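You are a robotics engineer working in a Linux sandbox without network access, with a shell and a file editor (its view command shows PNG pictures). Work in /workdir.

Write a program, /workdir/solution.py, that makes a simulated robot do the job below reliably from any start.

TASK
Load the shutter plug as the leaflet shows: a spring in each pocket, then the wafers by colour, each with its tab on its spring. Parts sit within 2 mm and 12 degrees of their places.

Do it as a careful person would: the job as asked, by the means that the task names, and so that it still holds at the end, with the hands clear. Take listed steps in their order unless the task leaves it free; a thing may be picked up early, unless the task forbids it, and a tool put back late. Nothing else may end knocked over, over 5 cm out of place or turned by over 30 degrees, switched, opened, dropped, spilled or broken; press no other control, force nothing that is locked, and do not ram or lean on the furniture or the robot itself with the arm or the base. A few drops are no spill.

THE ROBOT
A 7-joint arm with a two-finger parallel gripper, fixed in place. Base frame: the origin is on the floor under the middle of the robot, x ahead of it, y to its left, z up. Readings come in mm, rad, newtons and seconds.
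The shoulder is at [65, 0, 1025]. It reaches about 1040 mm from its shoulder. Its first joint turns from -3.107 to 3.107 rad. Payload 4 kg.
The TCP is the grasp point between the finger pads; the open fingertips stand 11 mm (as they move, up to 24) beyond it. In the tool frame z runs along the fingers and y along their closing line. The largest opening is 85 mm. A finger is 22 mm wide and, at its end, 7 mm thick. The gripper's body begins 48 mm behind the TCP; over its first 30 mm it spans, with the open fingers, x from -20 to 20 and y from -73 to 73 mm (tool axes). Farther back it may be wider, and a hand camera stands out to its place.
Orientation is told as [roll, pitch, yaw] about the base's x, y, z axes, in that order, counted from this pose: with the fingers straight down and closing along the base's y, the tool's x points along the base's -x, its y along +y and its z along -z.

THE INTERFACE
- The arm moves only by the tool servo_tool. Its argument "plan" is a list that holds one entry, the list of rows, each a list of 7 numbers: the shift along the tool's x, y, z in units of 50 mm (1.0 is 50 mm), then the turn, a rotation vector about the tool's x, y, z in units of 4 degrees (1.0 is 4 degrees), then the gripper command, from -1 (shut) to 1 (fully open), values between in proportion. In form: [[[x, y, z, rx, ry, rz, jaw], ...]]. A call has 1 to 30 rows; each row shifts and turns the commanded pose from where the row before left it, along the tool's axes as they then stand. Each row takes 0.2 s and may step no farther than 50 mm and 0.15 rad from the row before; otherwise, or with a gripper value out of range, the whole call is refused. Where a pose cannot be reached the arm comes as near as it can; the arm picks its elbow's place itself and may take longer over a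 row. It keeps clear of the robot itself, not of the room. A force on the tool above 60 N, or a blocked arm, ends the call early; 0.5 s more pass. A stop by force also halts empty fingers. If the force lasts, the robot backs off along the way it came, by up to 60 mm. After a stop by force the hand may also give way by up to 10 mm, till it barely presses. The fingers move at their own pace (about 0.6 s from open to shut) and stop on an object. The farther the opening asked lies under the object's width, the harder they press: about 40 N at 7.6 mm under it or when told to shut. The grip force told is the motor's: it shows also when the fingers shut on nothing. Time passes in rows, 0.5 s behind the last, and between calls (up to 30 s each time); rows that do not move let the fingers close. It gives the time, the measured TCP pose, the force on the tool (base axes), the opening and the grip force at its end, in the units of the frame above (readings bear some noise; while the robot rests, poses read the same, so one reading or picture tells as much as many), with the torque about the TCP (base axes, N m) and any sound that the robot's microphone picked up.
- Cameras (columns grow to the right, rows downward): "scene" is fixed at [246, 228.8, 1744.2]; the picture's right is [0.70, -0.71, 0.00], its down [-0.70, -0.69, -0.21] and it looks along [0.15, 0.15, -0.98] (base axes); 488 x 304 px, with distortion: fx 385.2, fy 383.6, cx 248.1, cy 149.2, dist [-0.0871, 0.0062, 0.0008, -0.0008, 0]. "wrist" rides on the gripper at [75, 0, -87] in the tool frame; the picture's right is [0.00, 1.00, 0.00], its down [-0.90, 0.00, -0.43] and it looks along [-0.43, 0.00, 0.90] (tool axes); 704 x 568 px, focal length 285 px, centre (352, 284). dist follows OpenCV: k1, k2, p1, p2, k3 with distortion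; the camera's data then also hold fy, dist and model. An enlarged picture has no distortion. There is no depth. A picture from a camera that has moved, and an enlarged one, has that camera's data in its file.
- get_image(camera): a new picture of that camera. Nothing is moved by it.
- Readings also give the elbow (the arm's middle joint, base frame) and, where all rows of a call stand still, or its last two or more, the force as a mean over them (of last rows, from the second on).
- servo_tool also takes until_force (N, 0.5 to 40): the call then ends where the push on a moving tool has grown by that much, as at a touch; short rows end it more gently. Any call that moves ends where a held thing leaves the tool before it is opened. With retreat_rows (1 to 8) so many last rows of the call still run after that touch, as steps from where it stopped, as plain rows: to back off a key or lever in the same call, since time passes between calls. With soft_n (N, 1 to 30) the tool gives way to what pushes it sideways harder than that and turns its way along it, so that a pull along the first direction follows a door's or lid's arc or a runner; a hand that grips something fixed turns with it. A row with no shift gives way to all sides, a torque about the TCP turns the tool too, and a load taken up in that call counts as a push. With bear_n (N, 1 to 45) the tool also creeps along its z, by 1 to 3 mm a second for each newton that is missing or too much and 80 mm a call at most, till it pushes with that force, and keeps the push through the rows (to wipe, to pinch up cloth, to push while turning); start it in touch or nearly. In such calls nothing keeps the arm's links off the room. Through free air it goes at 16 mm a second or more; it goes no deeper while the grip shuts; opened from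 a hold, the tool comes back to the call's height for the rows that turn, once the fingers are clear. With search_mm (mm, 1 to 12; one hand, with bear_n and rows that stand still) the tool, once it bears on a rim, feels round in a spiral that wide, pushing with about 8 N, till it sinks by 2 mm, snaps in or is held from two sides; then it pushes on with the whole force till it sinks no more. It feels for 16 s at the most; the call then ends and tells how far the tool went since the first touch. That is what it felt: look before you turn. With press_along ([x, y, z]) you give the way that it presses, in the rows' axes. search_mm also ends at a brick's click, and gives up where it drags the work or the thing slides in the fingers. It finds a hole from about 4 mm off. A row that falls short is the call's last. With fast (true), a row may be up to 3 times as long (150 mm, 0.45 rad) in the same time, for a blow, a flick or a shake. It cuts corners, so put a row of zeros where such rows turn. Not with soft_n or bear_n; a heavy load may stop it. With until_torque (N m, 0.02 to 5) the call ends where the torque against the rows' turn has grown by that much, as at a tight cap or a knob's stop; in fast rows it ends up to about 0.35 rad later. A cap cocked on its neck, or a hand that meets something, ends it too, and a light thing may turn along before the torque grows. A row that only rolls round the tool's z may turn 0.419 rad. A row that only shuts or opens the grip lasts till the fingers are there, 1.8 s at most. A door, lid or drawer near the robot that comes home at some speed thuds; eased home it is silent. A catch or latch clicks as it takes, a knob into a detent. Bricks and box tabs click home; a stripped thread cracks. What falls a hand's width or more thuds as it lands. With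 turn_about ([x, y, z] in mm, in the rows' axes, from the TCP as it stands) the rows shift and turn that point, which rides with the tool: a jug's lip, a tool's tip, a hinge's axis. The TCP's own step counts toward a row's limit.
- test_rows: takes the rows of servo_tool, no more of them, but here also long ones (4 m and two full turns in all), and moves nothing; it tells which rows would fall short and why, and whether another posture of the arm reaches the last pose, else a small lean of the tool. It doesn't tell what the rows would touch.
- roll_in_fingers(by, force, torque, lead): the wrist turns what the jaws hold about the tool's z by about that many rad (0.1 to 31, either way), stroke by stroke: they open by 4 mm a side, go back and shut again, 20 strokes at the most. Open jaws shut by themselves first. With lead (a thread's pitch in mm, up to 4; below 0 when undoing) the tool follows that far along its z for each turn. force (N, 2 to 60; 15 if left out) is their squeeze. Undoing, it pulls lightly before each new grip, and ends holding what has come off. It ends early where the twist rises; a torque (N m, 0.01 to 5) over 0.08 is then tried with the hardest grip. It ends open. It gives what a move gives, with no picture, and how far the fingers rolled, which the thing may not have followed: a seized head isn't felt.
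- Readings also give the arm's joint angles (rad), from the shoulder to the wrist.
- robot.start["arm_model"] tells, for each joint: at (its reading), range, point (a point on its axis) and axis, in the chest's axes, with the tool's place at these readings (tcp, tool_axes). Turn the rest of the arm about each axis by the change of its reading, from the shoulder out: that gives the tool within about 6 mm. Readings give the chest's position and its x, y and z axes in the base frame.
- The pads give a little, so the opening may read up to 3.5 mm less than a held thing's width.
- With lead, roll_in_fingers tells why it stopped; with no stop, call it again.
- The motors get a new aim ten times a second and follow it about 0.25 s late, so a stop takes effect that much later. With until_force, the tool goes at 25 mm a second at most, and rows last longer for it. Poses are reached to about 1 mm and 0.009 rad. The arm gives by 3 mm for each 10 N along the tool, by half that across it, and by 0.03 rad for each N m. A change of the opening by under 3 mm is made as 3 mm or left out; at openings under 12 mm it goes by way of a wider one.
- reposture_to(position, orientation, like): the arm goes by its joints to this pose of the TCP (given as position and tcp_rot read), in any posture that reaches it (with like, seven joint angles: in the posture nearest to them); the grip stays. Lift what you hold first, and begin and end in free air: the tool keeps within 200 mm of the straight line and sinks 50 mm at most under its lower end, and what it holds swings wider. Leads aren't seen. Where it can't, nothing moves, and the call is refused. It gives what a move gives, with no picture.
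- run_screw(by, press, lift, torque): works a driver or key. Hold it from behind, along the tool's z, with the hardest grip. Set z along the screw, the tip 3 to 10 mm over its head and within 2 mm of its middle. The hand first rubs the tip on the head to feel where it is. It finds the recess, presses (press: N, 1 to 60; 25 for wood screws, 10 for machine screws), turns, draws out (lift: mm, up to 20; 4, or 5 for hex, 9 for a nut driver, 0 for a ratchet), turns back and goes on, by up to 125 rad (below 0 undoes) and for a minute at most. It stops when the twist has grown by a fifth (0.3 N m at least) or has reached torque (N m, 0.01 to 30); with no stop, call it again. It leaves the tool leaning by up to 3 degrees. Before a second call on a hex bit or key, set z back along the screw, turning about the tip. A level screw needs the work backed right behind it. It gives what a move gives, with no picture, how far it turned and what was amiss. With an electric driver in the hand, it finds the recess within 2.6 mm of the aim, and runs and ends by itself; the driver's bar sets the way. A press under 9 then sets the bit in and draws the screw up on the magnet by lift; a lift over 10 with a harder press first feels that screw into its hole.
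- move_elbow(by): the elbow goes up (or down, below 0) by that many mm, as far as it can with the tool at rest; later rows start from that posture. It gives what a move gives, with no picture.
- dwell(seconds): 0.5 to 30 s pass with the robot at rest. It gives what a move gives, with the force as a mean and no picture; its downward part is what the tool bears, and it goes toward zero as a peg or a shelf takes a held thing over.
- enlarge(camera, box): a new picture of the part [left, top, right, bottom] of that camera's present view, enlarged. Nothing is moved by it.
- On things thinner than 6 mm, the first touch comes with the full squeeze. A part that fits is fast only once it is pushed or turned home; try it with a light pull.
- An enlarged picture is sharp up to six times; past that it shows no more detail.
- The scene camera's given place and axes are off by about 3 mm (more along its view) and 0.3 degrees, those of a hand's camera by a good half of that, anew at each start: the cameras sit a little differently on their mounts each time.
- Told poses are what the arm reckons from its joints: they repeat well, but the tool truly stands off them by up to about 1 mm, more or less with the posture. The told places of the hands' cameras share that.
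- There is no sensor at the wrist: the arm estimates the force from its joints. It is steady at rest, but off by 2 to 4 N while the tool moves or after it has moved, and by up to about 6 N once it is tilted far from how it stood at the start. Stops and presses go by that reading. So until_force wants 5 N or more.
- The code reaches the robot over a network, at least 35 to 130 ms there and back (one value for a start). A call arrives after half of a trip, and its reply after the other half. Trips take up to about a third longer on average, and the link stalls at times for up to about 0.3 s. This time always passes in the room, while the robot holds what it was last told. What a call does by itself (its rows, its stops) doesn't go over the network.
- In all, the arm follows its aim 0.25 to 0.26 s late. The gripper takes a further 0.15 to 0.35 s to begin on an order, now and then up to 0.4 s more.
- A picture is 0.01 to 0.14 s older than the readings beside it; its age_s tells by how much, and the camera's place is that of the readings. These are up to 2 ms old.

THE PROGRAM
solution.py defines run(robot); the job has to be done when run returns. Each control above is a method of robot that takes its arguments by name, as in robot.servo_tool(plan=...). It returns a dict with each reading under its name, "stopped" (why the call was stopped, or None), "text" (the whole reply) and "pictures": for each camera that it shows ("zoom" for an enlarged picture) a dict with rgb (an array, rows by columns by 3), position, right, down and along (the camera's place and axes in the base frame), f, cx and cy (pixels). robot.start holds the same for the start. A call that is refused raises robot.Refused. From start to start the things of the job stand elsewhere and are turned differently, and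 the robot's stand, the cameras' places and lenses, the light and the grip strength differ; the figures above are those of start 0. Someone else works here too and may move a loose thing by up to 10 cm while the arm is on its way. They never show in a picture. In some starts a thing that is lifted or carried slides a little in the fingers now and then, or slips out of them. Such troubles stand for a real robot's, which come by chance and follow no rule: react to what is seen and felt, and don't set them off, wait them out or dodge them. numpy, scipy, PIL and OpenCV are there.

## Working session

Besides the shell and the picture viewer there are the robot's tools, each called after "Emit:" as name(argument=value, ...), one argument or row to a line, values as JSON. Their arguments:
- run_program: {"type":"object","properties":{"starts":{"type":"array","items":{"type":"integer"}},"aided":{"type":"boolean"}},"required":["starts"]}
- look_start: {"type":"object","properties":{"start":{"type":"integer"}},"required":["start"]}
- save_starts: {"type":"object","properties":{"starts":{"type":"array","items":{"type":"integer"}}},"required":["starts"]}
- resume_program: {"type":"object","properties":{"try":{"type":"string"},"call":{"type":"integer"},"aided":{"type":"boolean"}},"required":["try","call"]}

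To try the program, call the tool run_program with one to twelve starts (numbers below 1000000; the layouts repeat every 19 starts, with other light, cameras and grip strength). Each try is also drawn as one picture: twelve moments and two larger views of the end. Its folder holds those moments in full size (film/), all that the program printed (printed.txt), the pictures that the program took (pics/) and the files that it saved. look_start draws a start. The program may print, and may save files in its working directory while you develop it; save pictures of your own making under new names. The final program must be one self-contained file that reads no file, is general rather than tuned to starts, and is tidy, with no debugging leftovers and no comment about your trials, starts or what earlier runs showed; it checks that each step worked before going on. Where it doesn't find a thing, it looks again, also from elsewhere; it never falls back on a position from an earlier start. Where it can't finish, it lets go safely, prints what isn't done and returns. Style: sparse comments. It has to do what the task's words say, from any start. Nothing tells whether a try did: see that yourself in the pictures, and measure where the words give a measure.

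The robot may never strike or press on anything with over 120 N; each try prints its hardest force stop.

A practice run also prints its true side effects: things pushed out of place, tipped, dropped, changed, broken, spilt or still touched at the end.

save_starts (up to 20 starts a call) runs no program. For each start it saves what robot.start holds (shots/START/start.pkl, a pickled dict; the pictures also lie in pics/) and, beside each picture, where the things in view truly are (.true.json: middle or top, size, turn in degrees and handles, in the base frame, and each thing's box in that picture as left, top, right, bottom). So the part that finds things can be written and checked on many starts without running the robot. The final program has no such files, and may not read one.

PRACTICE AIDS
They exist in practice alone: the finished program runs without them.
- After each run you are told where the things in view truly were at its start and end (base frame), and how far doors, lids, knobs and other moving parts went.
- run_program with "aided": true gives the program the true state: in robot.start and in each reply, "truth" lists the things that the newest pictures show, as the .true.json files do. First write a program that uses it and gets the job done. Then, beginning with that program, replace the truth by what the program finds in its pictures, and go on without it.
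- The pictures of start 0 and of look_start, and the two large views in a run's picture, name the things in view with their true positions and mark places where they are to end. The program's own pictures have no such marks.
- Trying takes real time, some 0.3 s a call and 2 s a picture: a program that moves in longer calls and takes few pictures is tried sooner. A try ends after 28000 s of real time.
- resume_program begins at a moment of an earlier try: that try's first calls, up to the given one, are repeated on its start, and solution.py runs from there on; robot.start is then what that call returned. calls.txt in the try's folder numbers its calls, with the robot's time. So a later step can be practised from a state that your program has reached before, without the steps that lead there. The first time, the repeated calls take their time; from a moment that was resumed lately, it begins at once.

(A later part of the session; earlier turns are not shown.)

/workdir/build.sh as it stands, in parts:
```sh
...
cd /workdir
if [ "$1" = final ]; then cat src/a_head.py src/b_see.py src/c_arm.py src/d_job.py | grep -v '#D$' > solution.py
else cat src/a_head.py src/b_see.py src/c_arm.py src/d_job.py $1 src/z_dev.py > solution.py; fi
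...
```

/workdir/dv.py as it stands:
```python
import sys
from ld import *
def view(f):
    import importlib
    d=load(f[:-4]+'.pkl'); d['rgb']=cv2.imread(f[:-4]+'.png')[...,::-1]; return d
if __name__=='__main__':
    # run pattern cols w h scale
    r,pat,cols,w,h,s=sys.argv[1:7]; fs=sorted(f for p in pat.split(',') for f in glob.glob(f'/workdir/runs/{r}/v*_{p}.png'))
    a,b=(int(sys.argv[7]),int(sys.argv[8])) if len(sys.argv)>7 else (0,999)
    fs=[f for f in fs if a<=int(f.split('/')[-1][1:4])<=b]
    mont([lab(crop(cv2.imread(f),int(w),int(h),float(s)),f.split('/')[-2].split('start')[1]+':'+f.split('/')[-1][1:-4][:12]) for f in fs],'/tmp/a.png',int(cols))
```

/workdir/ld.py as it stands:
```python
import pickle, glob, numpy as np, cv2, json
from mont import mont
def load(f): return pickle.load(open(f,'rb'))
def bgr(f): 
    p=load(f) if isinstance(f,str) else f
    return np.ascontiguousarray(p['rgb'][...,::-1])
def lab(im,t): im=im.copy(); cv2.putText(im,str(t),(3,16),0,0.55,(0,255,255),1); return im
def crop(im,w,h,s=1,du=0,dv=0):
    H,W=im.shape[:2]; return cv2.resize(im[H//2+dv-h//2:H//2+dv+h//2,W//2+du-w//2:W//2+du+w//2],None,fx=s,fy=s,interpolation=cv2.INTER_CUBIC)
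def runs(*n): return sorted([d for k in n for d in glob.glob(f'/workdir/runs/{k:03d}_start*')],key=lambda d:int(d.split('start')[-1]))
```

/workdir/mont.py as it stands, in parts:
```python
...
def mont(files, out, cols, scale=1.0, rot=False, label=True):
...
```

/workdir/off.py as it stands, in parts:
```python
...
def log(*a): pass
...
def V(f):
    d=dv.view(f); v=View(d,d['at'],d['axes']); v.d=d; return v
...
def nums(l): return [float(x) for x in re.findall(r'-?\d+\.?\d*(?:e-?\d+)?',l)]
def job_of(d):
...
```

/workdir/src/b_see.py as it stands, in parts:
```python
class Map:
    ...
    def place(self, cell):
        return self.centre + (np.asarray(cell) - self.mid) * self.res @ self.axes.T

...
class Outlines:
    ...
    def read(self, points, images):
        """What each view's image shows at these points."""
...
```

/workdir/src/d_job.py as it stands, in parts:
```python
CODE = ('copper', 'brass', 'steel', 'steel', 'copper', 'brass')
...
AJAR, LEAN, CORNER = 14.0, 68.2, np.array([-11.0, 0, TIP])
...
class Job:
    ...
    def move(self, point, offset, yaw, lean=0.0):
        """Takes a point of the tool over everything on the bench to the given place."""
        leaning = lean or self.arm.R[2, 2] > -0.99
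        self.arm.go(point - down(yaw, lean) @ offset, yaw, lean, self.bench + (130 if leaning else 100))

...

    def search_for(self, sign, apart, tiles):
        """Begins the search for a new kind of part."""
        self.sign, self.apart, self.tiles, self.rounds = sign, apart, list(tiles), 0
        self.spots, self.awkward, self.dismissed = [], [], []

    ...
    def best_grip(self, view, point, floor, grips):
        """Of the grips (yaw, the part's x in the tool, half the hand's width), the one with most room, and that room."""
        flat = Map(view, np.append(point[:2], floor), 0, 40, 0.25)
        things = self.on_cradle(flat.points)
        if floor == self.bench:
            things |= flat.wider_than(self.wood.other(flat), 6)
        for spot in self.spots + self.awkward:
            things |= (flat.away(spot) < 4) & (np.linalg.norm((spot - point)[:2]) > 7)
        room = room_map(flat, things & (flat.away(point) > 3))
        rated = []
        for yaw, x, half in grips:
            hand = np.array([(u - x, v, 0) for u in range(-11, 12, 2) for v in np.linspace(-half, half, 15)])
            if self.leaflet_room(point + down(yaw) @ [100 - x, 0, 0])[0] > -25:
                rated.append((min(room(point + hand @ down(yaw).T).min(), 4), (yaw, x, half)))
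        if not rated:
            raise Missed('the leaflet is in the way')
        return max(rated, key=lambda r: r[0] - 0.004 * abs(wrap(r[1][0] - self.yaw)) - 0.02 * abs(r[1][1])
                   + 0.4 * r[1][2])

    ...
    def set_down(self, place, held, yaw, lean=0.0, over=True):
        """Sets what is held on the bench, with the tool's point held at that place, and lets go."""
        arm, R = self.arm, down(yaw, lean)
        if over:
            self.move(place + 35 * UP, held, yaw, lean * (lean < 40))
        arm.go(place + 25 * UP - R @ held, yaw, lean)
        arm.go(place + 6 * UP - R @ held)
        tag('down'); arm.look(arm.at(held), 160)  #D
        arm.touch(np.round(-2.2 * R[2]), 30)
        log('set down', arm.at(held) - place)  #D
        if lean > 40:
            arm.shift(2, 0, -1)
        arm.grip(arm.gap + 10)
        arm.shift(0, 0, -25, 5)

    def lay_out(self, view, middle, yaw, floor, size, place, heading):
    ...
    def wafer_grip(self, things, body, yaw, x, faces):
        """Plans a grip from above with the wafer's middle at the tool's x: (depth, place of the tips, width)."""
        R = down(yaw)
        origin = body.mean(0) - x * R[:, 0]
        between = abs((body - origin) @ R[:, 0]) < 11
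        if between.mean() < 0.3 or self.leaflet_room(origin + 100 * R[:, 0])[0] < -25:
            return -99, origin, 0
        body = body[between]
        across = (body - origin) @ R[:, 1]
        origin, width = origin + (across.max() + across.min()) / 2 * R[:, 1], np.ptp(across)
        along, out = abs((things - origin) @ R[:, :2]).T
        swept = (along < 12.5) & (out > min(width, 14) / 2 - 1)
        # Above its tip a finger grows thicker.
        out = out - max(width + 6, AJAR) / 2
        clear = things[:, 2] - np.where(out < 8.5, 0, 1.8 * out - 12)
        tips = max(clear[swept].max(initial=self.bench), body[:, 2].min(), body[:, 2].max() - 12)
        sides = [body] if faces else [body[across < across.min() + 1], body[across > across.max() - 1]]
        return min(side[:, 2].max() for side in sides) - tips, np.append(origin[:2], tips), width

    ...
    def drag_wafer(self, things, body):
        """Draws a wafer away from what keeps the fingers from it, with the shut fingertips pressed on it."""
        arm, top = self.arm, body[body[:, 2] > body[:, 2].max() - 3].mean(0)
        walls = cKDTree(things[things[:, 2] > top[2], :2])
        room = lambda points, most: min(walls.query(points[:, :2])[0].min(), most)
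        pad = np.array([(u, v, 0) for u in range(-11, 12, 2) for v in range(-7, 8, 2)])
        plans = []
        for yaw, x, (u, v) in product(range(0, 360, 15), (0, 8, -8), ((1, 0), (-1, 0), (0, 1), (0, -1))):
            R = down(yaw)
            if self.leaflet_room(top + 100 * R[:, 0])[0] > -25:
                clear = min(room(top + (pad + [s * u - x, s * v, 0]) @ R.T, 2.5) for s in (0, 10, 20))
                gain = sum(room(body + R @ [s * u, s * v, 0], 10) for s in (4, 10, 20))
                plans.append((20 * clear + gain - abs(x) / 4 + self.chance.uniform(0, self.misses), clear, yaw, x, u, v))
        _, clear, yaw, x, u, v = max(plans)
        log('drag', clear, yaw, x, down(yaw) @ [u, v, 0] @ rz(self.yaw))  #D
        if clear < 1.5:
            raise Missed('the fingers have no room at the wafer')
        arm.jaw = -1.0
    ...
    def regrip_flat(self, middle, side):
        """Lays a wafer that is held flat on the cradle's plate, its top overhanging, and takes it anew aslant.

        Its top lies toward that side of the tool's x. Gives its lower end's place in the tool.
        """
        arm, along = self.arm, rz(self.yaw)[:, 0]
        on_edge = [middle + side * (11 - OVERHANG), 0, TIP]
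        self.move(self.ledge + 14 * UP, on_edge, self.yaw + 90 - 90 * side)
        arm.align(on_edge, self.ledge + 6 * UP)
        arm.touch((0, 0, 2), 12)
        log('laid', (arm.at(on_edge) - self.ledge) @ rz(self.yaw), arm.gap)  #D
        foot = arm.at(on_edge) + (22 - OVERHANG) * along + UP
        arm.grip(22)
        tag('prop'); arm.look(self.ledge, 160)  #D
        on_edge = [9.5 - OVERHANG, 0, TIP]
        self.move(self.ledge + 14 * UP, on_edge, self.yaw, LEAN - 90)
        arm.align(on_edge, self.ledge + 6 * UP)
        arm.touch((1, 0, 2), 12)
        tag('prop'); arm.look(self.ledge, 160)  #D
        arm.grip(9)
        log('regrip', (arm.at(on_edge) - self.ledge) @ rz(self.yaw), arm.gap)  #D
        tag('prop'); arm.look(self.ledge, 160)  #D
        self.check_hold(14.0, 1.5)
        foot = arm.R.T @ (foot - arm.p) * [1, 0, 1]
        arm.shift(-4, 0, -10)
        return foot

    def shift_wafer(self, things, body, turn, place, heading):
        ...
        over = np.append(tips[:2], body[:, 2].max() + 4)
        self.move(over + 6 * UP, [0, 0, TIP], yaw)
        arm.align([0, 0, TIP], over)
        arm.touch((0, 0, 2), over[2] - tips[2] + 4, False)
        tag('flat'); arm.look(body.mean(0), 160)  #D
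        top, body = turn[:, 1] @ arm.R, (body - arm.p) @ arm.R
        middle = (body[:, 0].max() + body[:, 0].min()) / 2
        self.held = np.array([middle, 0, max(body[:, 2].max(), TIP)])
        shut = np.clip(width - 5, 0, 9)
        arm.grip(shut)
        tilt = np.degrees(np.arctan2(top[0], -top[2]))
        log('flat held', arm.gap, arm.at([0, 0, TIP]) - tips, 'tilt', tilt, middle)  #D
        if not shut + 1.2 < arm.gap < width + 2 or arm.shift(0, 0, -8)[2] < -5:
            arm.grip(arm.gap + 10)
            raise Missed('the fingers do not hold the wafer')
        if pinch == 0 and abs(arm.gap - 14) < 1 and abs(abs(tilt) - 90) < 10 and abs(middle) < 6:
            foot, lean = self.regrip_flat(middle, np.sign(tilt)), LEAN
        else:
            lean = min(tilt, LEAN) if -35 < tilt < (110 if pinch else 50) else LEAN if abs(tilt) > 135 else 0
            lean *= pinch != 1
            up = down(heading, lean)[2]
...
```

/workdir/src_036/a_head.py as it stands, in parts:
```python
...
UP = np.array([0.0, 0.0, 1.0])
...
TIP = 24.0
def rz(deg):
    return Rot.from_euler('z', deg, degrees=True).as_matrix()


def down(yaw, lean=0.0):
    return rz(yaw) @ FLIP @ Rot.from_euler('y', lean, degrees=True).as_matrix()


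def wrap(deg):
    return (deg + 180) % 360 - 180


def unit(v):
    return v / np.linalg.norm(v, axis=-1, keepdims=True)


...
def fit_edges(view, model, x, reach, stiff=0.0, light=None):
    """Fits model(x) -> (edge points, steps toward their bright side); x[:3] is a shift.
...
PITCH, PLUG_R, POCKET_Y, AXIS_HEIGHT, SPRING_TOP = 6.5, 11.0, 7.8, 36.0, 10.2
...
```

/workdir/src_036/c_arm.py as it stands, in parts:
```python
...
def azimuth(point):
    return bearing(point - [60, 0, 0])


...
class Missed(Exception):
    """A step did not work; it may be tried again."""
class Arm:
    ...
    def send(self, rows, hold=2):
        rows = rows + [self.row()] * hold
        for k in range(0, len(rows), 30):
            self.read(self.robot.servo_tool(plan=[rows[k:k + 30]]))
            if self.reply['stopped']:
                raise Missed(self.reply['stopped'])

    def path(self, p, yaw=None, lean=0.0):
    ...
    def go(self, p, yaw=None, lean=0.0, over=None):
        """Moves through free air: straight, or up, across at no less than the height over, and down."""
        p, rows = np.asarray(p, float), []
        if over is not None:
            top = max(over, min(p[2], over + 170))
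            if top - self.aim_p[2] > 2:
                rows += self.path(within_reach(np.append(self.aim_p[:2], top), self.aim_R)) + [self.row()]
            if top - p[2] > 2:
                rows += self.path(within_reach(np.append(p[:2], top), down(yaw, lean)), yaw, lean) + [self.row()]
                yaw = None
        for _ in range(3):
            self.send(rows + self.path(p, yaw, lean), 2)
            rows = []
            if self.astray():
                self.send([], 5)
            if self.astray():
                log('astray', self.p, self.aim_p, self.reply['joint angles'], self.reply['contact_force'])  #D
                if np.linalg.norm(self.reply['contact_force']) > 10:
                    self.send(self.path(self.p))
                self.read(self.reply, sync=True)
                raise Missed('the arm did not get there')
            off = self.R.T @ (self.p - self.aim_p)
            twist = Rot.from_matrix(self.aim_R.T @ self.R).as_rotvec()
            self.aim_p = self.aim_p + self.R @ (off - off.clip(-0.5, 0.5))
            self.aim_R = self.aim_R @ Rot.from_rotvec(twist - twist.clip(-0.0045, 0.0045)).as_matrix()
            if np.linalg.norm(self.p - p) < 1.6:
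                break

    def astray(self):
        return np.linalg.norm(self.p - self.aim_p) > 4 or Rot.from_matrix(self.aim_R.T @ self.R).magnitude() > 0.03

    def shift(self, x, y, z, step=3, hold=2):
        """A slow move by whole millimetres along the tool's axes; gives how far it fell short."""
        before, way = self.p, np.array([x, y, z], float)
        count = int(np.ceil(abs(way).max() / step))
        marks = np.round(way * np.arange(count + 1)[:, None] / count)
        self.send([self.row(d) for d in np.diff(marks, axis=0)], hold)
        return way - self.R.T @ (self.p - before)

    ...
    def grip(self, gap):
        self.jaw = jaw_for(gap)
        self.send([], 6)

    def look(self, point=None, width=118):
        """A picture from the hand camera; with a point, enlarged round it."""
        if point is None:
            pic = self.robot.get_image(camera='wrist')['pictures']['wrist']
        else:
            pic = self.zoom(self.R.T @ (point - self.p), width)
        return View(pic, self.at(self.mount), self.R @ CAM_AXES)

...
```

View /tmp/a.png

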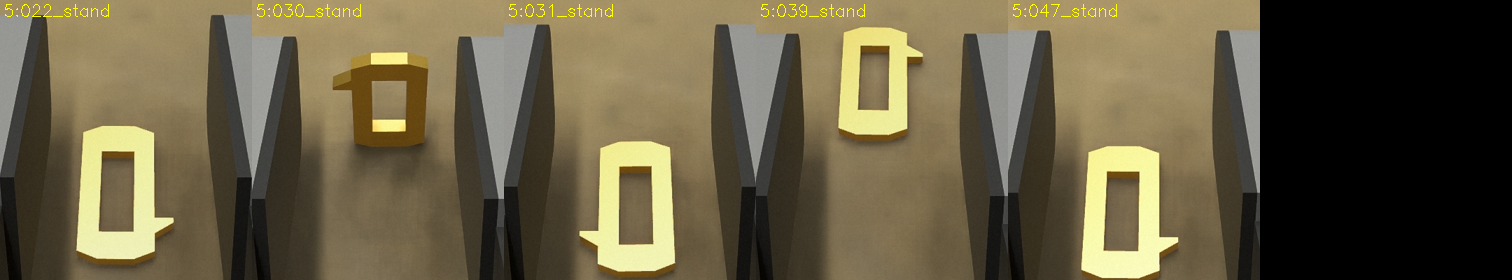

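```bash
cd /workdir && cat > /tmp/t5.py <<'E'
import sys; sys.path.insert(0,'/workdir')
from off import *
ims=[]
for d in sorted(glob.glob('runs/038_*')):
    L=open(d+'/log.txt').read().split('\n')
    for i,l in enumerate(L):
        if l.startswith('TRIAL'):
            f=next(re.search(r'v\d+_stand',m).group() for m in L[i::-1] if '_stand' in m)
            ims.append(lab(crop(cv2.imread(f'{d}/{f}.png'),500,560,0.5),' '.join(l.split()[1:5]+l.split()[6:7])))
mont(ims,'/tmp/a.png',6)
E
python3 /tmp/t5.py; cp /tmp/a.png /tmp/b.png; grep -nE "^(pose|shift|flat held|MISSED|touch|laid|regrip)|_flat" runs/038_start14/log.txt | sed -E 's/([0-9]\.[0-9]{2})[0-9]+/\1/g; s/ +/ /g' | awk -F: '$1>0' | grep -B14 -A0 "do not hold" | cut -c1-110 | head -48
```

```text
(no output)
```

View /tmp/b.png

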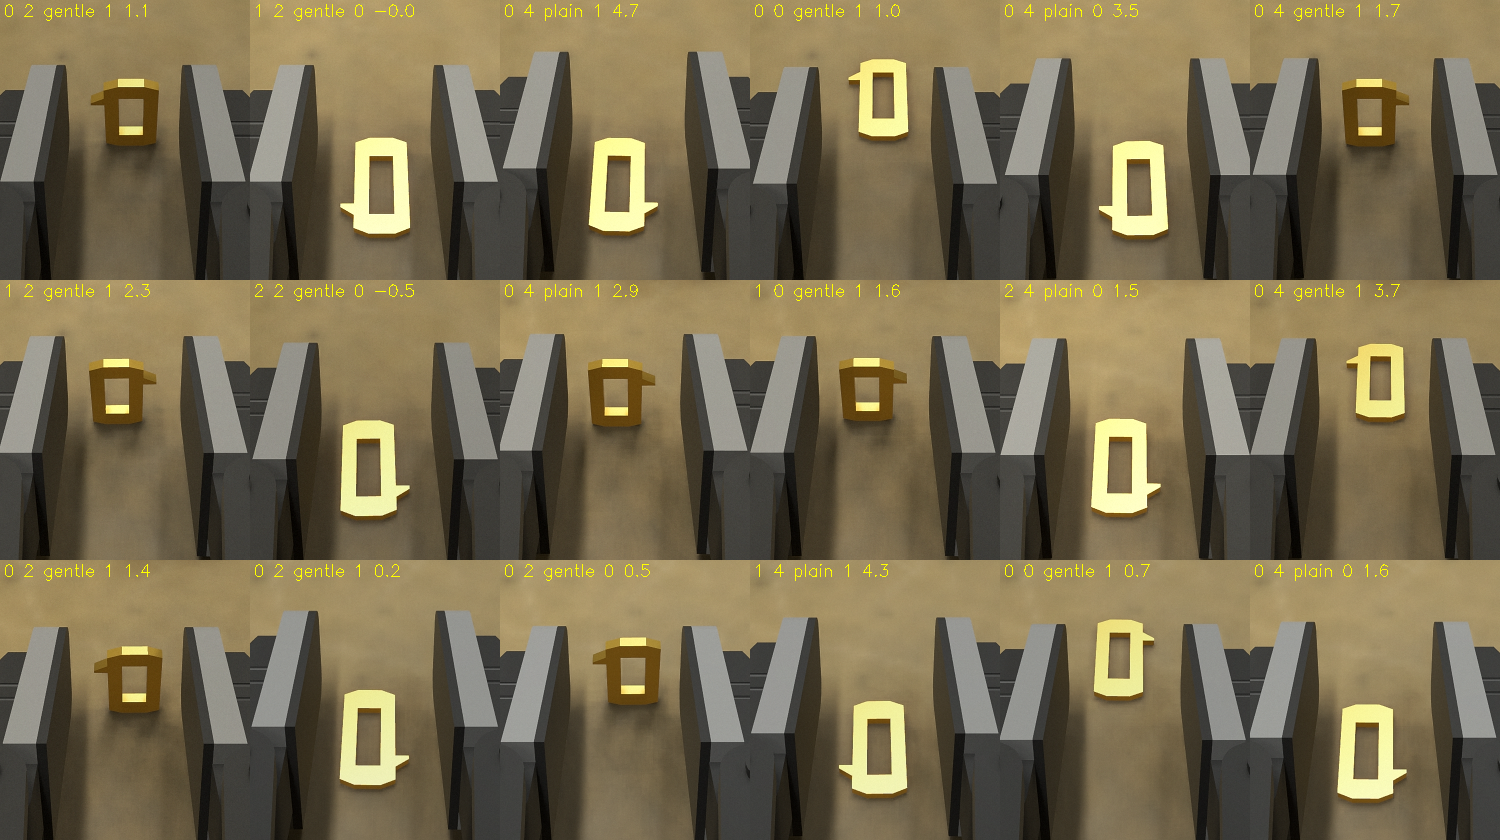

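```bash
cd /workdir && cat > /tmp/t6.py <<'E'
import sys; sys.path.insert(0,'/workdir')
from off import *
def held_tilt(view,p,R):
    ax=R@Rot.from_euler('y',-LEAN,degrees=True).as_matrix()   # x forward.. 
    fwd,side,up=R@[np.cos(np.radians(LEAN)),0,np.sin(np.radians(LEAN))],R[:,1],R@[np.sin(np.radians(LEAN)),0,-np.cos(np.radians(LEAN))]
    rows=[(-1,y,z,0,0,1) for y in np.arange(-2.2,2.3,.2) for z in (22,5.8)]+[(0,s*2.55,5.8,0,-s,0) for s in (-1,1) for _ in range(3)]+[(0,s*2.6,22,0,-s,0) for s in (-1,1) for _ in range(3)]
    rows=np.array(rows,float); A=np.array([fwd,side,up])
    best=None
    for dy in (-1.4,1.4):
        foot=p+R@[0.5,dy,TIP]-13*up-1*fwd
        def model(x):
            T=Rot.from_rotvec(side*x[3],degrees=True).as_matrix()
            P=(rows[:,:3]@A)@T.T+foot; q=P+x[:3]
            c=P.mean(0); k=((c-view.at)@fwd)/((c+x[:3]-view.at)@fwd)
            return P+view.at+(c+x[:3]-view.at)*k-c,(rows[:,3:]@A)@T.T
        x,sh=fit_edges(view,model,[0,0,0,0],30,np.array([.01,.01,.01,0]))
        if best is None or sh>best[1]: best=(x,sh,Rot.from_rotvec(side*x[3],degrees=True).apply(up),model(x)[0].mean(0)-foot)
    x,sh,u,sft=best
    return x[3],sh,np.degrees(np.arcsin(u@unit(fwd*[1,1,0]))),np.degrees(np.arcsin(u@side)),sft@up
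for d in sorted(glob.glob('runs/037_*')+glob.glob('runs/035_*')):
    L=open(d+'/log.txt').read().split('\n')
    for i,l in enumerate(L):
        if l.startswith('regrip') and abs(float(l.split()[-1])-14)<1:
            f=next((re.search(r'v\d+_down',m).group() for m in L[i:i+6] if '_down' in m),None)
            p=next((m for m in L[i:] if m.startswith('pose')),None)
            if not(f and p): continue
            v=V(f'{d}/{f}.png'); j=job_of(d); R=v.d['R']
            t,sh,w,sd,dz=held_tilt(v,v.d['p'],R)
            n=nums(p); m=j.place(n[0],n[1],0); fw=(m-v.d['p']-R@[0,0,TIP])@unit(R[:,2]*[1,1,0])
            print(d[5:],f[:4],'inhand %.1f share %.2f world %.1f roll %.1f dz %.1f'%(t,sh,w,np.degrees(np.arcsin(R[2,1])),dz),'UP' if n[2]>8 else 'fell %.0f'%fw)
E
python3 /tmp/t6.py | sort -k1.1,1.3 -k8,8n
```

```text
035_start11 v045 inhand -3.3 share 0.84 world 3.2 roll -0.1 dz 10.9 fell 12
035_start9 v020 inhand -3.1 share 0.88 world 3.2 roll 0.0 dz 12.7 UP
035_start14 v020 inhand -3.2 share 0.84 world 3.3 roll -0.2 dz 12.3 UP
035_start14 v040 inhand -3.4 share 0.81 world 3.5 roll 0.2 dz 10.4 fell 12
035_start9 v062 inhand -3.6 share 0.90 world 3.5 roll -0.2 dz 11.3 fell 12
035_start9 v108 inhand -3.8 share 0.76 world 3.8 roll -0.0 dz 11.1 UP
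035_start5 v053 inhand -4.0 share 0.83 world 3.9 roll 0.0 dz 8.4 UP
035_start11 v081 inhand -3.9 share 0.84 world 4.0 roll -0.1 dz 10.4 UP
035_start14 v053 inhand -3.8 share 0.76 world 4.0 roll 0.0 dz 8.5 fell -13
035_start5 v020 inhand -3.9 share 0.84 world 4.1 roll -0.0 dz 9.2 fell 12
035_start11 v053 inhand -4.1 share 0.90 world 4.2 roll 0.2 dz 11.4 fell -12
035_start14 v103 inhand -3.9 share 0.78 world 4.2 roll 0.2 dz 8.9 UP
035_start5 v068 inhand -4.3 share 0.86 world 4.3 roll -0.1 dz 11.8 fell -13
035_start5 v028 inhand -4.4 share 0.81 world 4.5 roll -0.1 dz 10.8 UP
035_start5 v076 inhand -4.3 share 0.83 world 4.5 roll 0.0 dz 9.2 fell -13
035_start5 v092 inhand -4.4 share 0.90 world 4.5 roll -0.0 dz 10.9 UP
035_start11 v061 inhand -4.3 share 0.76 world 4.6 roll -0.1 dz 10.2 UP
035_start9 v100 inhand -4.7 share 0.90 world 4.7 roll 0.1 dz 9.2 fell -13
035_start14 v081 inhand -5.2 share 0.81 world 5.0 roll -0.2 dz 8.0 UP
035_start5 v084 inhand -5.2 share 0.78 world 5.4 roll -0.1 dz 8.6 fell -13
035_start11 v037 inhand -5.8 share 0.90 world 5.9 roll 0.1 dz 9.8 fell 11
035_start11 v096 inhand -6.2 share 0.84 world 6.0 roll -0.0 dz 8.8 UP
035_start9 v085 inhand -6.0 share 0.83 world 6.3 roll 0.0 dz 9.8 fell 12
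035_start9 v070 inhand -6.5 share 0.83 world 6.6 roll -0.1 dz 9.9 UP
035_start14 v068 inhand -6.7 share 0.84 world 6.8 roll -0.4 dz 8.6 fell 11
037_start11 v079 inhand -3.8 share 0.84 world 1.7 roll -0.1 dz 10.5 fell 12
037_start5 v022 inhand -3.9 share 0.90 world 1.8 roll 0.0 dz 11.5 fell 13
037_start14 v022 inhand -3.9 share 0.84 world 1.9 roll 0.1 dz 11.1 UP
037_start14 v075 inhand -4.3 share 0.84 world 2.3 roll 0.2 dz 7.6 fell 11
037_start11 v102 inhand -5.3 share 0.84 world 3.2 roll 0.1 dz 10.1 UP
037_start11 v117 inhand -3.3 share 0.84 world 3.4 roll -0.0 dz 11.5 UP
037_start11 v039 inhand -5.9 share 0.90 world 3.8 roll -0.1 dz 8.3 UP
037_start5 v084 inhand -5.7 share 0.90 world 3.8 roll -0.2 dz 9.0 UP
037_start11 v094 inhand -4.4 share 0.84 world 4.5 roll -0.1 dz 9.9 fell 12
037_start11 v066 inhand -4.3 share 0.84 world 4.6 roll 0.2 dz 9.1 fell 11
037_start14 v045 inhand -6.8 share 0.84 world 4.7 roll -0.1 dz 8.3 UP
037_start14 v060 inhand -5.3 share 0.84 world 5.1 roll 0.0 dz 8.3 fell -14
037_start5 v030 inhand -5.2 share 0.84 world 5.2 roll 0.2 dz 8.7 UP
037_start14 v091 inhand -7.5 share 0.90 world 5.4 roll -0.1 dz 9.1 fell 12
037_start5 v061 inhand -7.7 share 0.90 world 5.8 roll -0.1 dz 7.8 UP
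037_start5 v045 inhand -7.9 share 0.90 world 6.0 roll 0.0 dz 9.2 fell 12
037_start5 v053 inhand -5.8 share 0.84 world 6.0 roll 0.2 dz 9.6 fell 11
037_start5 v076 inhand -7.2 share 0.84 world 7.2 roll -0.1 dz 8.4 fell 11
037_start14 v083 inhand -7.8 share 0.84 world 7.8 roll -0.1 dz 6.4 fell 10
037_start14 v037 inhand -8.3 share 0.90 world 8.5 roll 0.2 dz 7.6 fell 11
```

```bash
cd /workdir && grep -E "^(pose|shift|flat held|MISSED|laid|regrip|astray|   STOP|free)|_flat" runs/038_start14/log.txt | sed -E 's/([0-9]\.[0-9]{2})[0-9]+/\1/g; s/ +/ /g' | tail -62 | cut -c1-125 | head -50; python3 dv.py 038_start14 flat,missed,prop 6 500 500 0.5 75 125
```

```text
pose [ -72.19 -114.25 1.31] [-0.05 -0.01 -1. ] 0.96 834 brass
shift 1.86 [-3.52 2.16 -1.29] 14.18 -45.65 0
 [v018_flat t=106.9]
flat held 13.9 [-0.14 -0.63 0.02] tilt 90.66 -3.94
laid [-0.11 0.32 0.38] 13.9
regrip [-0.43 -0.56 -0.01] 13.9
pose [-151.26 -115.23 1.39] [ 0.08 -0.03 1. ] 0.96 682 brass
shift 2.11 [-2.12 3.54 -1.42] 14.17 -44.87 0
 [v027_flat t=226.3]
flat held 13.9 [-0.25 0.06 0.12] tilt 91.50 -4.38
laid [0.17 0.01 0.39] 13.9
regrip [-0.29 -0.11 -0.19] 13.9
pose [-151.51 -111.89 1.95] [-0.09 -0.01 -1. ] 0.96 615 brass
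shift 1.99 [-3.49 2.19 -1.66] 14.14 -46.18 0
 [v035_flat t=328.1]
flat held 13.9 [ 0.22 -0.26 -0.23] tilt 90.44 -3.62
laid [-0.26 0.71 0.49] 13.6
regrip [-1.11 -0.28 -0.28] 13.9
pose [-128.65 -116.02 1.5 ] [ 0.07 -0.04 -1. ] 0.97 611 brass
shift 2.33 [ 3.53 -2.14 -1.53] 14.18 134.58 0
 [v043_flat t=433.3]
flat held 13.9 [-0.04 0.07 0.02] tilt 92.25 -3.92
laid [-0.48 0.61 -0.01] 13.9
regrip [-0.92 0.38 -0.59] 13.9
pose [-151.83 -116.92 1.44] [ 0.07 -0.04 1. ] 0.96 622 brass
shift 2.31 [-2.25 3.46 -1.46] 14.19 -42.81 0
 [v051_flat t=542.4]
flat held 13.9 [-0.08 -0.54 -0.08] tilt 92.08 -4.02
laid [ 0.47 -0.32 0.28] 13.9
regrip [-1.8 0.06 -0.57] 13.9
pose [-151.83 -112.62 1.35] [-0.08 -0.01 -1. ] 0.96 598 brass
shift 1.69 [-3.58 2.05 -1.31] 14.16 -43.90 0
 [v061_flat t=685.1]
flat held 13.9 [-0.9 -0.68 -0.08] tilt 90.86 -3.68
 STOP 691.9 stopped in row 12: the held thing left the tool; the commanded pose is now the measured one [418.8, 394.4, 786.0]
MISSED stopped in row 12: the held thing left the tool; the commanded pose is now the measured one [418.8 394.4 786. ] 7.1 [0
 STOP 691.9 stopped in row 12: the held thing left the tool; the commanded pose is now the measured one [418.8, 394.4, 786.0]
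pose [-91.88 -0.73 1.4 ] [-0.07 -0.01 1. ] 0.97 749 brass
shift 1.77 [ 3.58 -2.04 -1.37] 14.16 -195.54 0
 [v068_flat t=723.2]
flat held 13.9 [ 0.61 0.62 -0.18] tilt 90.68 -4.43
laid [-0.49 0.65 0.49] 13.9
regrip [-2.22 -0.22 -0.89] 13.9
pose [ -71.12 -113.22 1.64] [-0.08 -0.02 -1. ] 0.96 676 brass
shift 1.93 [-3.5 2.19 -1.61] 14.16 -46.06 0
 [v078_flat t=865.0]
flat held 13.9 [ 0.31 -0.01 0.12] tilt 91.21 -3.80
laid [-0.25 1.07 0.18] 13.9
regrip [-1.23 0.08 -0.19] 13.9
pose [ -48.86 -114.93 1.56] [ 0.09 -0.04 -1. ] 0.97 659 brass
```

```bash
cd /workdir && grep -E "^(pose|shift|flat held|MISSED|laid|regrip|astray|free)|_flat" runs/038_start5/log.txt | sed -E 's/([0-9]\.[0-9]{2})[0-9]+/\1/g; s/ +/ /g' | tail -52 | cut -c1-125 | grep -v "^pose" ; python3 dv.py 038_start5 flat,missed 6 500 500 0.5 48 125
```

```text
 [v058_flat t=594.7]
flat held 9.2 [0.34 0.63 1.75] tilt 174.98 -9.31
MISSED the fingers do not hold the wafer [529.5 522.6 766.6] 18.9 [0.77, 1.26, -0.24, 0.57, 0.24, 1.31, 1.36]
shift 2.81 [-3.78 4.66 -1.91] 21.99 -49.23 1
 [v065_flat t=630.1]
flat held 8.4 [1.48 1.04 1.75] tilt 179.80 -6.81
MISSED the fingers do not hold the wafer [533.9 523.6 766.6] 18.9 [0.77, 1.27, -0.26, 0.54, 0.26, 1.33, 1.36]
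shift 1.82 [-6.3 7.77 -1.48] 21.99 -49.93 1
 [v072_flat t=669.6]
flat held 9.2 [1.07 0.98 1.65] tilt -172.90 -11.41
MISSED the fingers do not hold the wafer [532.6 527.8 766.5] 19.2 [0.78, 1.29, -0.27, 0.51, 0.26, 1.35, 1.35]
shift 2.44 [-3.75 4.69 -1.74] 21.99 -49.68 1
 [v079_flat t=706.6]
flat held 9.2 [0.35 0.76 1.63] tilt -178.80 -7.13
MISSED the fingers do not hold the wafer [531.8 522.4 766.6] 19.7 [0.77, 1.27, -0.28, 0.54, 0.27, 1.34, 1.35]
shift 2.23 [-4.98 6.26 -1.66] 21.99 -50.22 1
 [v086_flat t=748.3]
flat held 8.9 [0.34 1.27 1.68] tilt -179.08 -9.25
MISSED the fingers do not hold the wafer [534. 527.1 766.7] 18.9 [0.77, 1.28, -0.28, 0.52, 0.27, 1.34, 1.34]
shift 1.89 [-6.48 7.62 -1.61] 21.99 -48.62 1
 [v093_flat t=791.1]
flat held 9.2 [0.44 0.76 1.69] tilt 172.61 -11.26
MISSED the fingers do not hold the wafer [533.6 530.5 766.6] 19.2 [0.78, 1.30, -0.28, 0.47, 0.28, 1.38, 1.37]
shift 1.81 [-5.2 6.08 -1.43] 21.99 -48.17 1
 [v100_flat t=832.2]
MISSED stopped in row 1: the held thing left the tool; the commanded pose is now the measured one [535.7 529.7 766.6] 9.2 [0.
shift 1.78 [-8.05 8.9 -1.52] 21.98 -47.04 1
 [v107_flat t=871.0]
flat held 9.2 [-0.06 1.13 1.37] tilt -174.31 -13.86
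MISSED the fingers do not hold the wafer [534.5 534.5 766.8] 19.7 [0.79, 1.32, -0.28, 0.44, 0.28, 1.39, 1.40]
shift 1.96 [-5.32 5.98 -1.35] 21.99 -47.09 1
 [v114_flat t=912.6]
flat held 11.9 [0.69 0.47 3.15] tilt -179.64 -9.25
MISSED stopped in row 3: the held thing left the tool; the commanded pose is now the measured one [538.1 532.1 841.4] 8.1 [0.
shift 2.34 [ 8.05 8.91 -1.35] 11.38 45.98 0
astray [555. 537.6 785.3] [556.6 539.52 778.32] [0.79, 1.46, -1.00, 0.09, 0.99, 1.62, 3.06] [1.1, -0.6, 0.3]
MISSED the arm did not get there [555. 537.6 785.3] 17.3 [0.79, 1.46, -1.00, 0.09, 0.99, 1.62, 3.06]
shift 2.67 [ 6.8 7.34 -1.13] 11.40 -135.06 0
 [v127_flat t=986.6]
flat held 11.1 [ 0.57 -0.33 0.11] tilt -90.81 -10.02
astray [497.8 377.1 791.6] [499.32 378.36 799.7 ] [1.01, 0.91, 0.58, 1.40, -0.58, 0.94, -1.06] [-0.2, 1.0, -0.6]
MISSED the arm did not get there [497.8 377.1 791.6] 11.1 [1.01, 0.91, 0.58, 1.40, -0.58, 0.94, -1.06]
```

View /tmp/a.png

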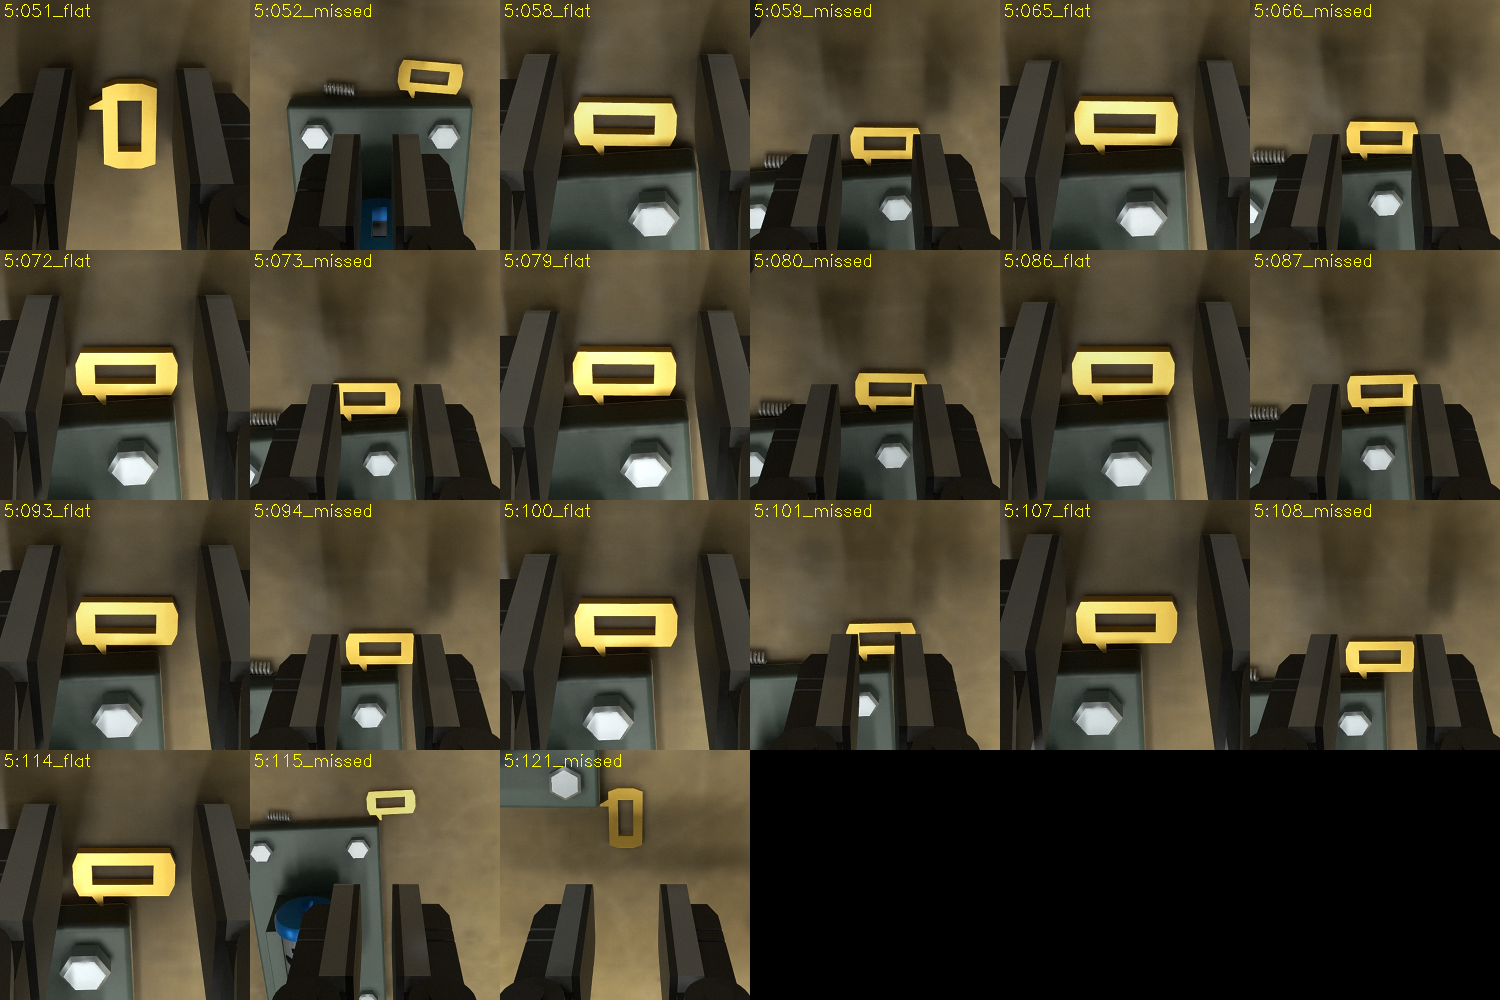

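```bash
cd /workdir && grep -B12 "v058_flat\|v065_flat\|v051_flat" runs/038_start5/log.txt | grep -E "^(touch|shift|pose)|flat" | cut -c1-120; grep -E "^fit" runs/038_start5/log.txt | cut -c1-80; grep -A8 "v051_flat" runs/038_start5/log.txt | cut -c1-200
```

```text
pose [ -72.63 -112.3     1.2 ] [-0.07 -0.03 -1.  ] 0.9676687639039477 520 brass
shift 1.496266032563085 [-3.5   2.17 -1.17] 14.17444654639786 -45.736068861149334 0
touch 0.1 [431.2 433.6 770. ] [0.9, 0.1, 1.0]
touch -0.1 [431.2 433.9 767.8] [1.8, 0.1, 1.3]
touch -0.2 [431.2 433.7 765.7] [1.4, -0.1, 1.1]
touch 0.8 [431.5 434.  764.7] [1.3, 0.0, 2.0]
touch 2.8 [431.5 434.  764.7] [0.4, -1.4, 6.5]
      [v051_flat t=557.4]
pose [-62.69  17.79   1.47] [ 0.08 -0.03 -1.  ] 0.9610366786983928 578 brass
shift 2.0823364171392313 [-5.06  6.2  -1.49] 21.996603177478555 -49.54245610701665 1
touch 0.0 [529.2 522.3 769.9] [0.1, 0.2, -0.7]
touch 0.1 [529.3 522.4 768. ] [-0.1, 0.4, -0.5]
touch -0.1 [529.5 522.4 765.8] [-0.5, 0.2, -0.6]
touch 0.4 [529.3 522.6 764.3] [-0.3, 0.1, -0.4]
touch 2.3 [529.4 522.7 764.2] [-0.7, -0.5, 2.1]
      [v058_flat t=594.7]
pose [-62.79  20.47   1.88] [ 0.1  -0.05 -0.99] 0.9629028792278547 614 brass
shift 2.8178578285669573 [-3.78  4.66 -1.91] 21.992482517689382 -49.23653265011475 1
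touch 0.0 [532.6 522.4 771.3] [0.9, -0.3, -0.6]
touch -0.4 [532.7 522.3 768.9] [0.8, -0.2, -0.8]
touch -0.2 [532.5 522.6 767.1] [0.5, -0.3, -0.4]
touch -0.3 [532.7 522.5 765. ] [0.3, -0.9, -0.2]
touch 0.8 [533.  522.7 764.1] [-0.4, -0.7, 1.5]
      [v065_flat t=630.1]
fit (array([565.84, 459.66, 776.47]), -45.059763172077545, 0.9508196721311475)
fit (array([565.84, 459.67, 776.79]), -45.04807846037085, 0.9262295081967213)
fit (array([565.99, 459.49, 776.7 ]), -45.0029030181065, 0.9439252336448598)
fit (array([566.03, 459.42, 776.79]), -45.02217161026087, 0.9333333333333333)
      [v051_flat t=557.4]
flat held 14.0 [0.33 0.88 0.15] tilt 92.14469674896037 -4.542115862698658
   STOP 563.6 stopped in row 10: the held thing left the tool; the commanded pose is now the measured one [524.5, 500.3, 785.9] 8.1
Trying again: stopped in row 10: the held thing left the tool; the commanded pose is now the measured one
MISSED stopped in row 10: the held thing left the tool; the commanded pose is now the measured one [524.5 500.3 785.9] 8.1 [0.747, 1.176, -0.251, 0.719, 0.244, 1.272, 1.433]
   STOP 563.6 stopped in row 10: the held thing left the tool; the commanded pose is now the measured one [524.5, 500.3, 785.9] 8.1
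      [v052_missed t=565.1]
      [v053_tile t=569.4]
spot [ 19.29 -15.48 -28.  ]
```

```bash
cd /workdir && cat > /tmp/t7.py <<'E'
import sys; sys.path.insert(0,'/workdir')
from off import *
import pickle
print([j['range'] for j in pickle.load(open('shots/0/start.pkl','rb'))['arm_model']['joints']] if 'joints' in pickle.load(open('shots/0/start.pkl','rb'))['arm_model'] else pickle.load(open('shots/0/start.pkl','rb'))['arm_model'].keys())
R={}
for d in sorted(glob.glob('runs/0[23]*_*')):
    if not os.path.exists(d+'/log.txt'): continue
    for l in open(d+'/log.txt'):
        if l.startswith('wafer ') and 'array' in l:
            n=nums(l); p=np.array(n[1:4]); yaw=n[4]
            R.setdefault(int(d.split('start')[1])%19,[]).append(round(wrap(yaw+90-azimuth(p))))
for k in sorted(R): print(k,min(R[k]),max(R[k]),end=' | ')
E
python3 /tmp/t7.py
```

```text
dict_keys(['at', 'range', 'point', 'axis', 'slides', 'tcp', 'tool_axes'])
0 3 16 | 1 -11 5 | 2 -14 -4 | 3 33 42 | 4 9 28 | 5 33 43 | 6 -2 15 | 7 -6 12 | 8 38 175 | 9 7 22 | 10 -172 176 | 11 44 56 | 12 40 111 | 13 -19 -8 | 14 22 39 | 15 26 52 | 16 10 21 | 17 34 43 | 18 20 34 | 
```

```bash
cd /workdir && python3 -c "
import pickle; print(pickle.load(open('shots/0/start.pkl','rb'))['arm_model']['range'])"; grep -h "^astray" runs/0{28,29,3}*/log.txt | cut -c1-150 | tail -12; for s in 101 102 105; do grep -E "^wafer |^side" runs/036_start$s/log.txt | sed -E 's/np\.[a-z0-9]+//g; s/([0-9]\.[0-9])[0-9]+/\1/g; s/ +/ /g' | grep -B1 ^side | grep ^wafer | head -6; done
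```

```text
[[-3.05433, 3.05433], [-2.19911, 2.19911], [-3.05433, 3.05433], [0.03491, 2.53073], [-3.05433, 3.05433], [-2.04204, 2.04204], [-3.05433, 3.05433]]
astray [500.4 496.8 845.1] [508.76 521.1  796.68] [1.257, 1.606, 1.1, 0.042, -0.045, 1.929, -1.822] [-0.1, 3.0, -0.8]
astray [497.8 497.3 843.8] [507.08 522.76 793.17] [1.262, 1.611, 1.164, 0.038, -0.105, 1.936, -1.822] [-0.1, 3.1, -0.4]
astray [497.8 496.2 846.3] [507.11 522.68 793.11] [1.258, 1.607, 1.002, 0.042, 0.061, 1.936, -1.827] [0.6, 2.0, -1.1]
astray [499.6 497.  845.2] [508.38 521.45 796.92] [1.253, 1.609, 1.065, 0.03, -0.007, 1.936, -1.827] [-0.8, 2.8, -1.1]
astray [436.2 515.8 822.4] [437.65 521.88 796.91] [1.344, 1.627, 1.234, 0.04, -0.243, 1.991, -1.897] [-0.6, -2.2, -1.5]
astray [434.6 513.  832.3] [437.28 522.29 796.03] [1.346, 1.623, 0.84, 0.049, 0.185, 1.998, -1.897] [-1.3, -4.3, -1.5]
astray [434.7 512.6 830.4] [437.15 522.39 795.04] [1.349, 1.632, 1.063, 0.04, -0.028, 2.007, -1.895] [-0.7, -2.9, -1.8]
astray [434.9 513.1 831. ] [437.37 522.16 795.91] [1.344, 1.628, 0.881, 0.04, 0.147, 2.002, -1.901] [-0.5, -4.4, 0.5]
astray [334.6 382.9 839.7] [347.8  367.39 794.9 ] [0.351, 1.62, -2.009, 1.691, -1.574, -2.012, 3.058] [0.8, -0.6, -1.7]
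astray [445.8 433.  848. ] [444.93 434.29 838.42] [1.346, 1.08, 1.213, 1.306, -1.033, 1.417, 0.609] [-0.2, -0.5, 2.0]
astray [555.  537.6 785.3] [556.6  539.52 778.32] [0.798, 1.468, -1.002, 0.098, 0.995, 1.62, 3.065] [1.1, -0.6, 0.3]
astray [497.8 377.1 791.6] [499.32 378.36 799.7 ] [1.016, 0.918, 0.581, 1.407, -0.585, 0.944, -1.068] [-0.2, 1.0, -0.6]
wafer 4 (array([562.7, 158.1, 773.8]), -60.6, 1, 'copper')
wafer 0 (array([507.5, 255.9, 773.8]), -60.5, 1, 'brass')
wafer 2 (array([535.0, 206.7 , 773.8]), -60.5, 1, 'steel')
wafer 2 (array([534.7, 207.1, 773.8]), -60.7, 1, 'steel')
wafer 3 (array([548.6, 182.7 , 773.8]), -60.6, 1, 'steel')
wafer 5 (array([576.0, 133.9, 773.8]), -60.6, 1, 'copper')
wafer 4 (array([456.6, 271.7, 774.5]), -47.8, 1, 'copper')
wafer 0 (array([382.0, 354.3, 774.5]), -47.7, 1, 'brass')
wafer 2 (array([419.7, 312.7, 774.5]), -47.7, 1, 'steel')
wafer 3 (array([438.2, 291.6, 774.5]), -47.7, 1, 'steel')
wafer 5 (array([475.8, 250.0, 774.5]), -47.7, 1, 'copper')
wafer 1 (array([400.5, 332.9, 774.5]), -47.6, 1, 'brass')
wafer 4 (array([675.4 , 217.0, 773.8]), -42.4, 1, 'copper')
wafer 0 (array([592.5, 292.8, 773.8]), -42.4, 1, 'brass')
wafer 2 (array([633.8, 254.8, 773.8]), -42.4, 1, 'steel')
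wafer 3 (array([654.6, 235.7, 773.8]), -42.5, 1, 'steel')
wafer 5 (array([695.7, 198.0, 773.8]), -42.5, 1, 'copper')
wafer 1 (array([613.2, 273.8, 773.8]), -42.4, 1, 'brass')
```

```bash
cd /workdir && python3 - <<'E'
s=open('src/c_arm.py').read()
old=s[s.index("        for _ in range(3):\n            self.send(rows + self.path(p, yaw, lean), 2)"):s.index("            off = self.R.T @ (self.p - self.aim_p)")]
new='''        R = self.aim_R if yaw is None else down(yaw, lean)
        for attempt in range(3):
            self.send(rows + self.path(p, yaw, lean), 2)
            rows = []
            if self.astray():
                self.send([], 5)
            if self.astray():
                log('astray', self.p, self.aim_p, self.reply['joint angles'], self.reply['contact_force'])  #D
                pressing = np.linalg.norm(self.reply['contact_force']) > 10
                if pressing:
                    self.send(self.path(self.p))
                self.read(self.reply, sync=True)
                if pressing or attempt or np.linalg.norm(self.p - p) > 20:
                    raise Missed('the arm did not get there')
                continue
'''
print(old)
E
sed -n '/    def go(/,/    def astray/p' src/c_arm.py | head -5
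```

```text
        for _ in range(3):
            self.send(rows + self.path(p, yaw, lean), 2)
            rows = []
            if self.astray():
                self.send([], 5)
            if self.astray():
                log('astray', self.p, self.aim_p, self.reply['joint angles'], self.reply['contact_force'])  #D
                if np.linalg.norm(self.reply['contact_force']) > 10:
                    self.send(self.path(self.p))
                self.read(self.reply, sync=True)
                raise Missed('the arm did not get there')

    def go(self, p, yaw=None, lean=0.0, over=None):
        """Moves through free air: straight, or up, across at no less than the height over, and down."""
        p, rows = np.asarray(p, float), []
        if over is not None:
            top = max(over, min(p[2], over + 170))
```

```bash
cd /workdir && python3 - <<'E'
s=open('src/c_arm.py').read()
a=s.index("            if self.astray():\n                log('astray'"); b=s.index("    def shift(")
s=s[:a]+'''            pressing = np.linalg.norm(self.reply['contact_force']) > 10
            if self.astray(): log('astray', self.p, self.aim_p, self.reply['joint angles'], self.reply['contact_force'])  #D
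            if self.astray(4 if pressing else 12):
                if pressing:
                    self.send(self.path(self.p))
                self.read(self.reply, sync=True)
                raise Missed('the arm did not get there')
            off = self.R.T @ (self.p - self.aim_p)
            twist = Rot.from_matrix(self.aim_R.T @ self.R).as_rotvec()
            self.aim_p = self.aim_p + self.R @ (off - off.clip(-0.5, 0.5))
            self.aim_R = self.aim_R @ Rot.from_rotvec(twist - twist.clip(-0.0045, 0.0045)).as_matrix()
            if np.linalg.norm(self.p - p) < 1.6:
                break
        if np.linalg.norm(self.p - p) > 4:
            raise Missed('the arm did not get there')

    def astray(self, slack=4):
        twist = Rot.from_matrix(self.aim_R.T @ self.R).magnitude()
        return np.linalg.norm(self.p - self.aim_p) > slack or twist > 0.03

'''+s[b:]
s=s.replace('''    def look(self, point=None, width=118):''','''    def pinch(self, width):
        """Shuts the fingers in steps, from about this width on, till they squeeze lightly; False if they never do."""
        for gap in np.arange(max(width - 3.5, 7), 6.5, -3.5):
            self.grip(gap)
            if self.gap > gap + 1.2:
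                return self.gap < width + 2
        return False

    def look(self, point=None, width=118):''')
open('src/c_arm.py','w').write(s)

s=open('src/d_job.py').read()
s=s.replace('''        shut = np.clip(width - 5, 0, 9)
        arm.grip(shut)
''','''        if pinch == 2:
            arm.grip(0)
        holds = 1.2 < arm.gap < width + 2 if pinch == 2 else arm.pinch(width)
''')
s=s.replace("if not shut + 1.2 < arm.gap < width + 2 or arm.shift(0, 0, -8)[2] < -5:","if not holds or arm.shift(0, 0, -8)[2] < -5:")
s=s.replace('''    def search_for(self''','''    def can_work(self, point, yaw):
        """Whether the hand, turned so, keeps clear of the leaflet and of the end of its last joint's range."""
        return self.leaflet_room(point + 100 * down(yaw)[:, 0])[0] > -25 and abs(wrap(yaw - azimuth(point))) > 7

    def search_for(self''')
s=s.replace("if self.leaflet_room(point + down(yaw) @ [100 - x, 0, 0])[0] > -25:","if self.can_work(point - x * down(yaw)[:, 0], yaw):")
s=s.replace("if between.mean() < 0.3 or self.leaflet_room(origin + 100 * R[:, 0])[0] < -25:","if between.mean() < 0.3 or not self.can_work(origin, yaw):")
s=s.replace("if self.leaflet_room(top + 100 * R[:, 0])[0] > -25:","if self.can_work(top, yaw):")
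s=s.replace("self.move(self.ledge + 14 * UP, on_edge, self.yaw, LEAN - 90)","self.move(self.ledge + 14 * UP, on_edge, self.yaw, LEAN - 92)")
s=s.replace('''        if lean > 40:
            arm.shift(2, 0, -1)
''','''        if lean > 40:
            arm.shift(2, 0, -1)
            arm.grip(arm.gap - 1.5)
            arm.grip(arm.gap + 1.6)
''')
open('src/d_job.py','w').write(s)
E
cat > src/x_drop.py <<'E'

_seat = Job.seat_wafer
def seat(self, slot, held):
    a = self.arm
    if not hasattr(self, 'rng'): self.rng, self.dropped = np.random.default_rng(int(abs(self.plug[0] * 1000))), set()
    rng = self.rng
    if slot in (1, 3, 4) and slot not in self.dropped:
        self.dropped.add(slot)
        here = a.p.copy(); rack = self.rack[0] if self.rack else here
        k = rng.integers(6)
        spot = [here, here, self.place(0, 0, 0), self.place((slot - 2.5) * PITCH, 0, 0), self.place(30, -20, 0), self.place(-10, 0, 0)][k]
        spot = np.append(spot[:2] + rng.uniform(-7, 7, 2), self.bench + rng.uniform(55, 70))
        self.move(spot, held, self.yaw - 90 + rng.uniform(-60, 60) * (k != 3), 0); a.grip(14); a.send([], 4)
        log('DROPPED', slot, CODE[slot], (spot - self.plug) @ rz(self.yaw), a.reply['t'])
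        a.jaw = -1; a.send([], 4)
        raise Missed('dropped on purpose')
    _seat(self, slot, held)
    log('SEATED', slot, a.reply['t'])
Job.seat_wafer = seat
E
./build.sh src/x_drop.py
```

```text
1685 solution.py
```

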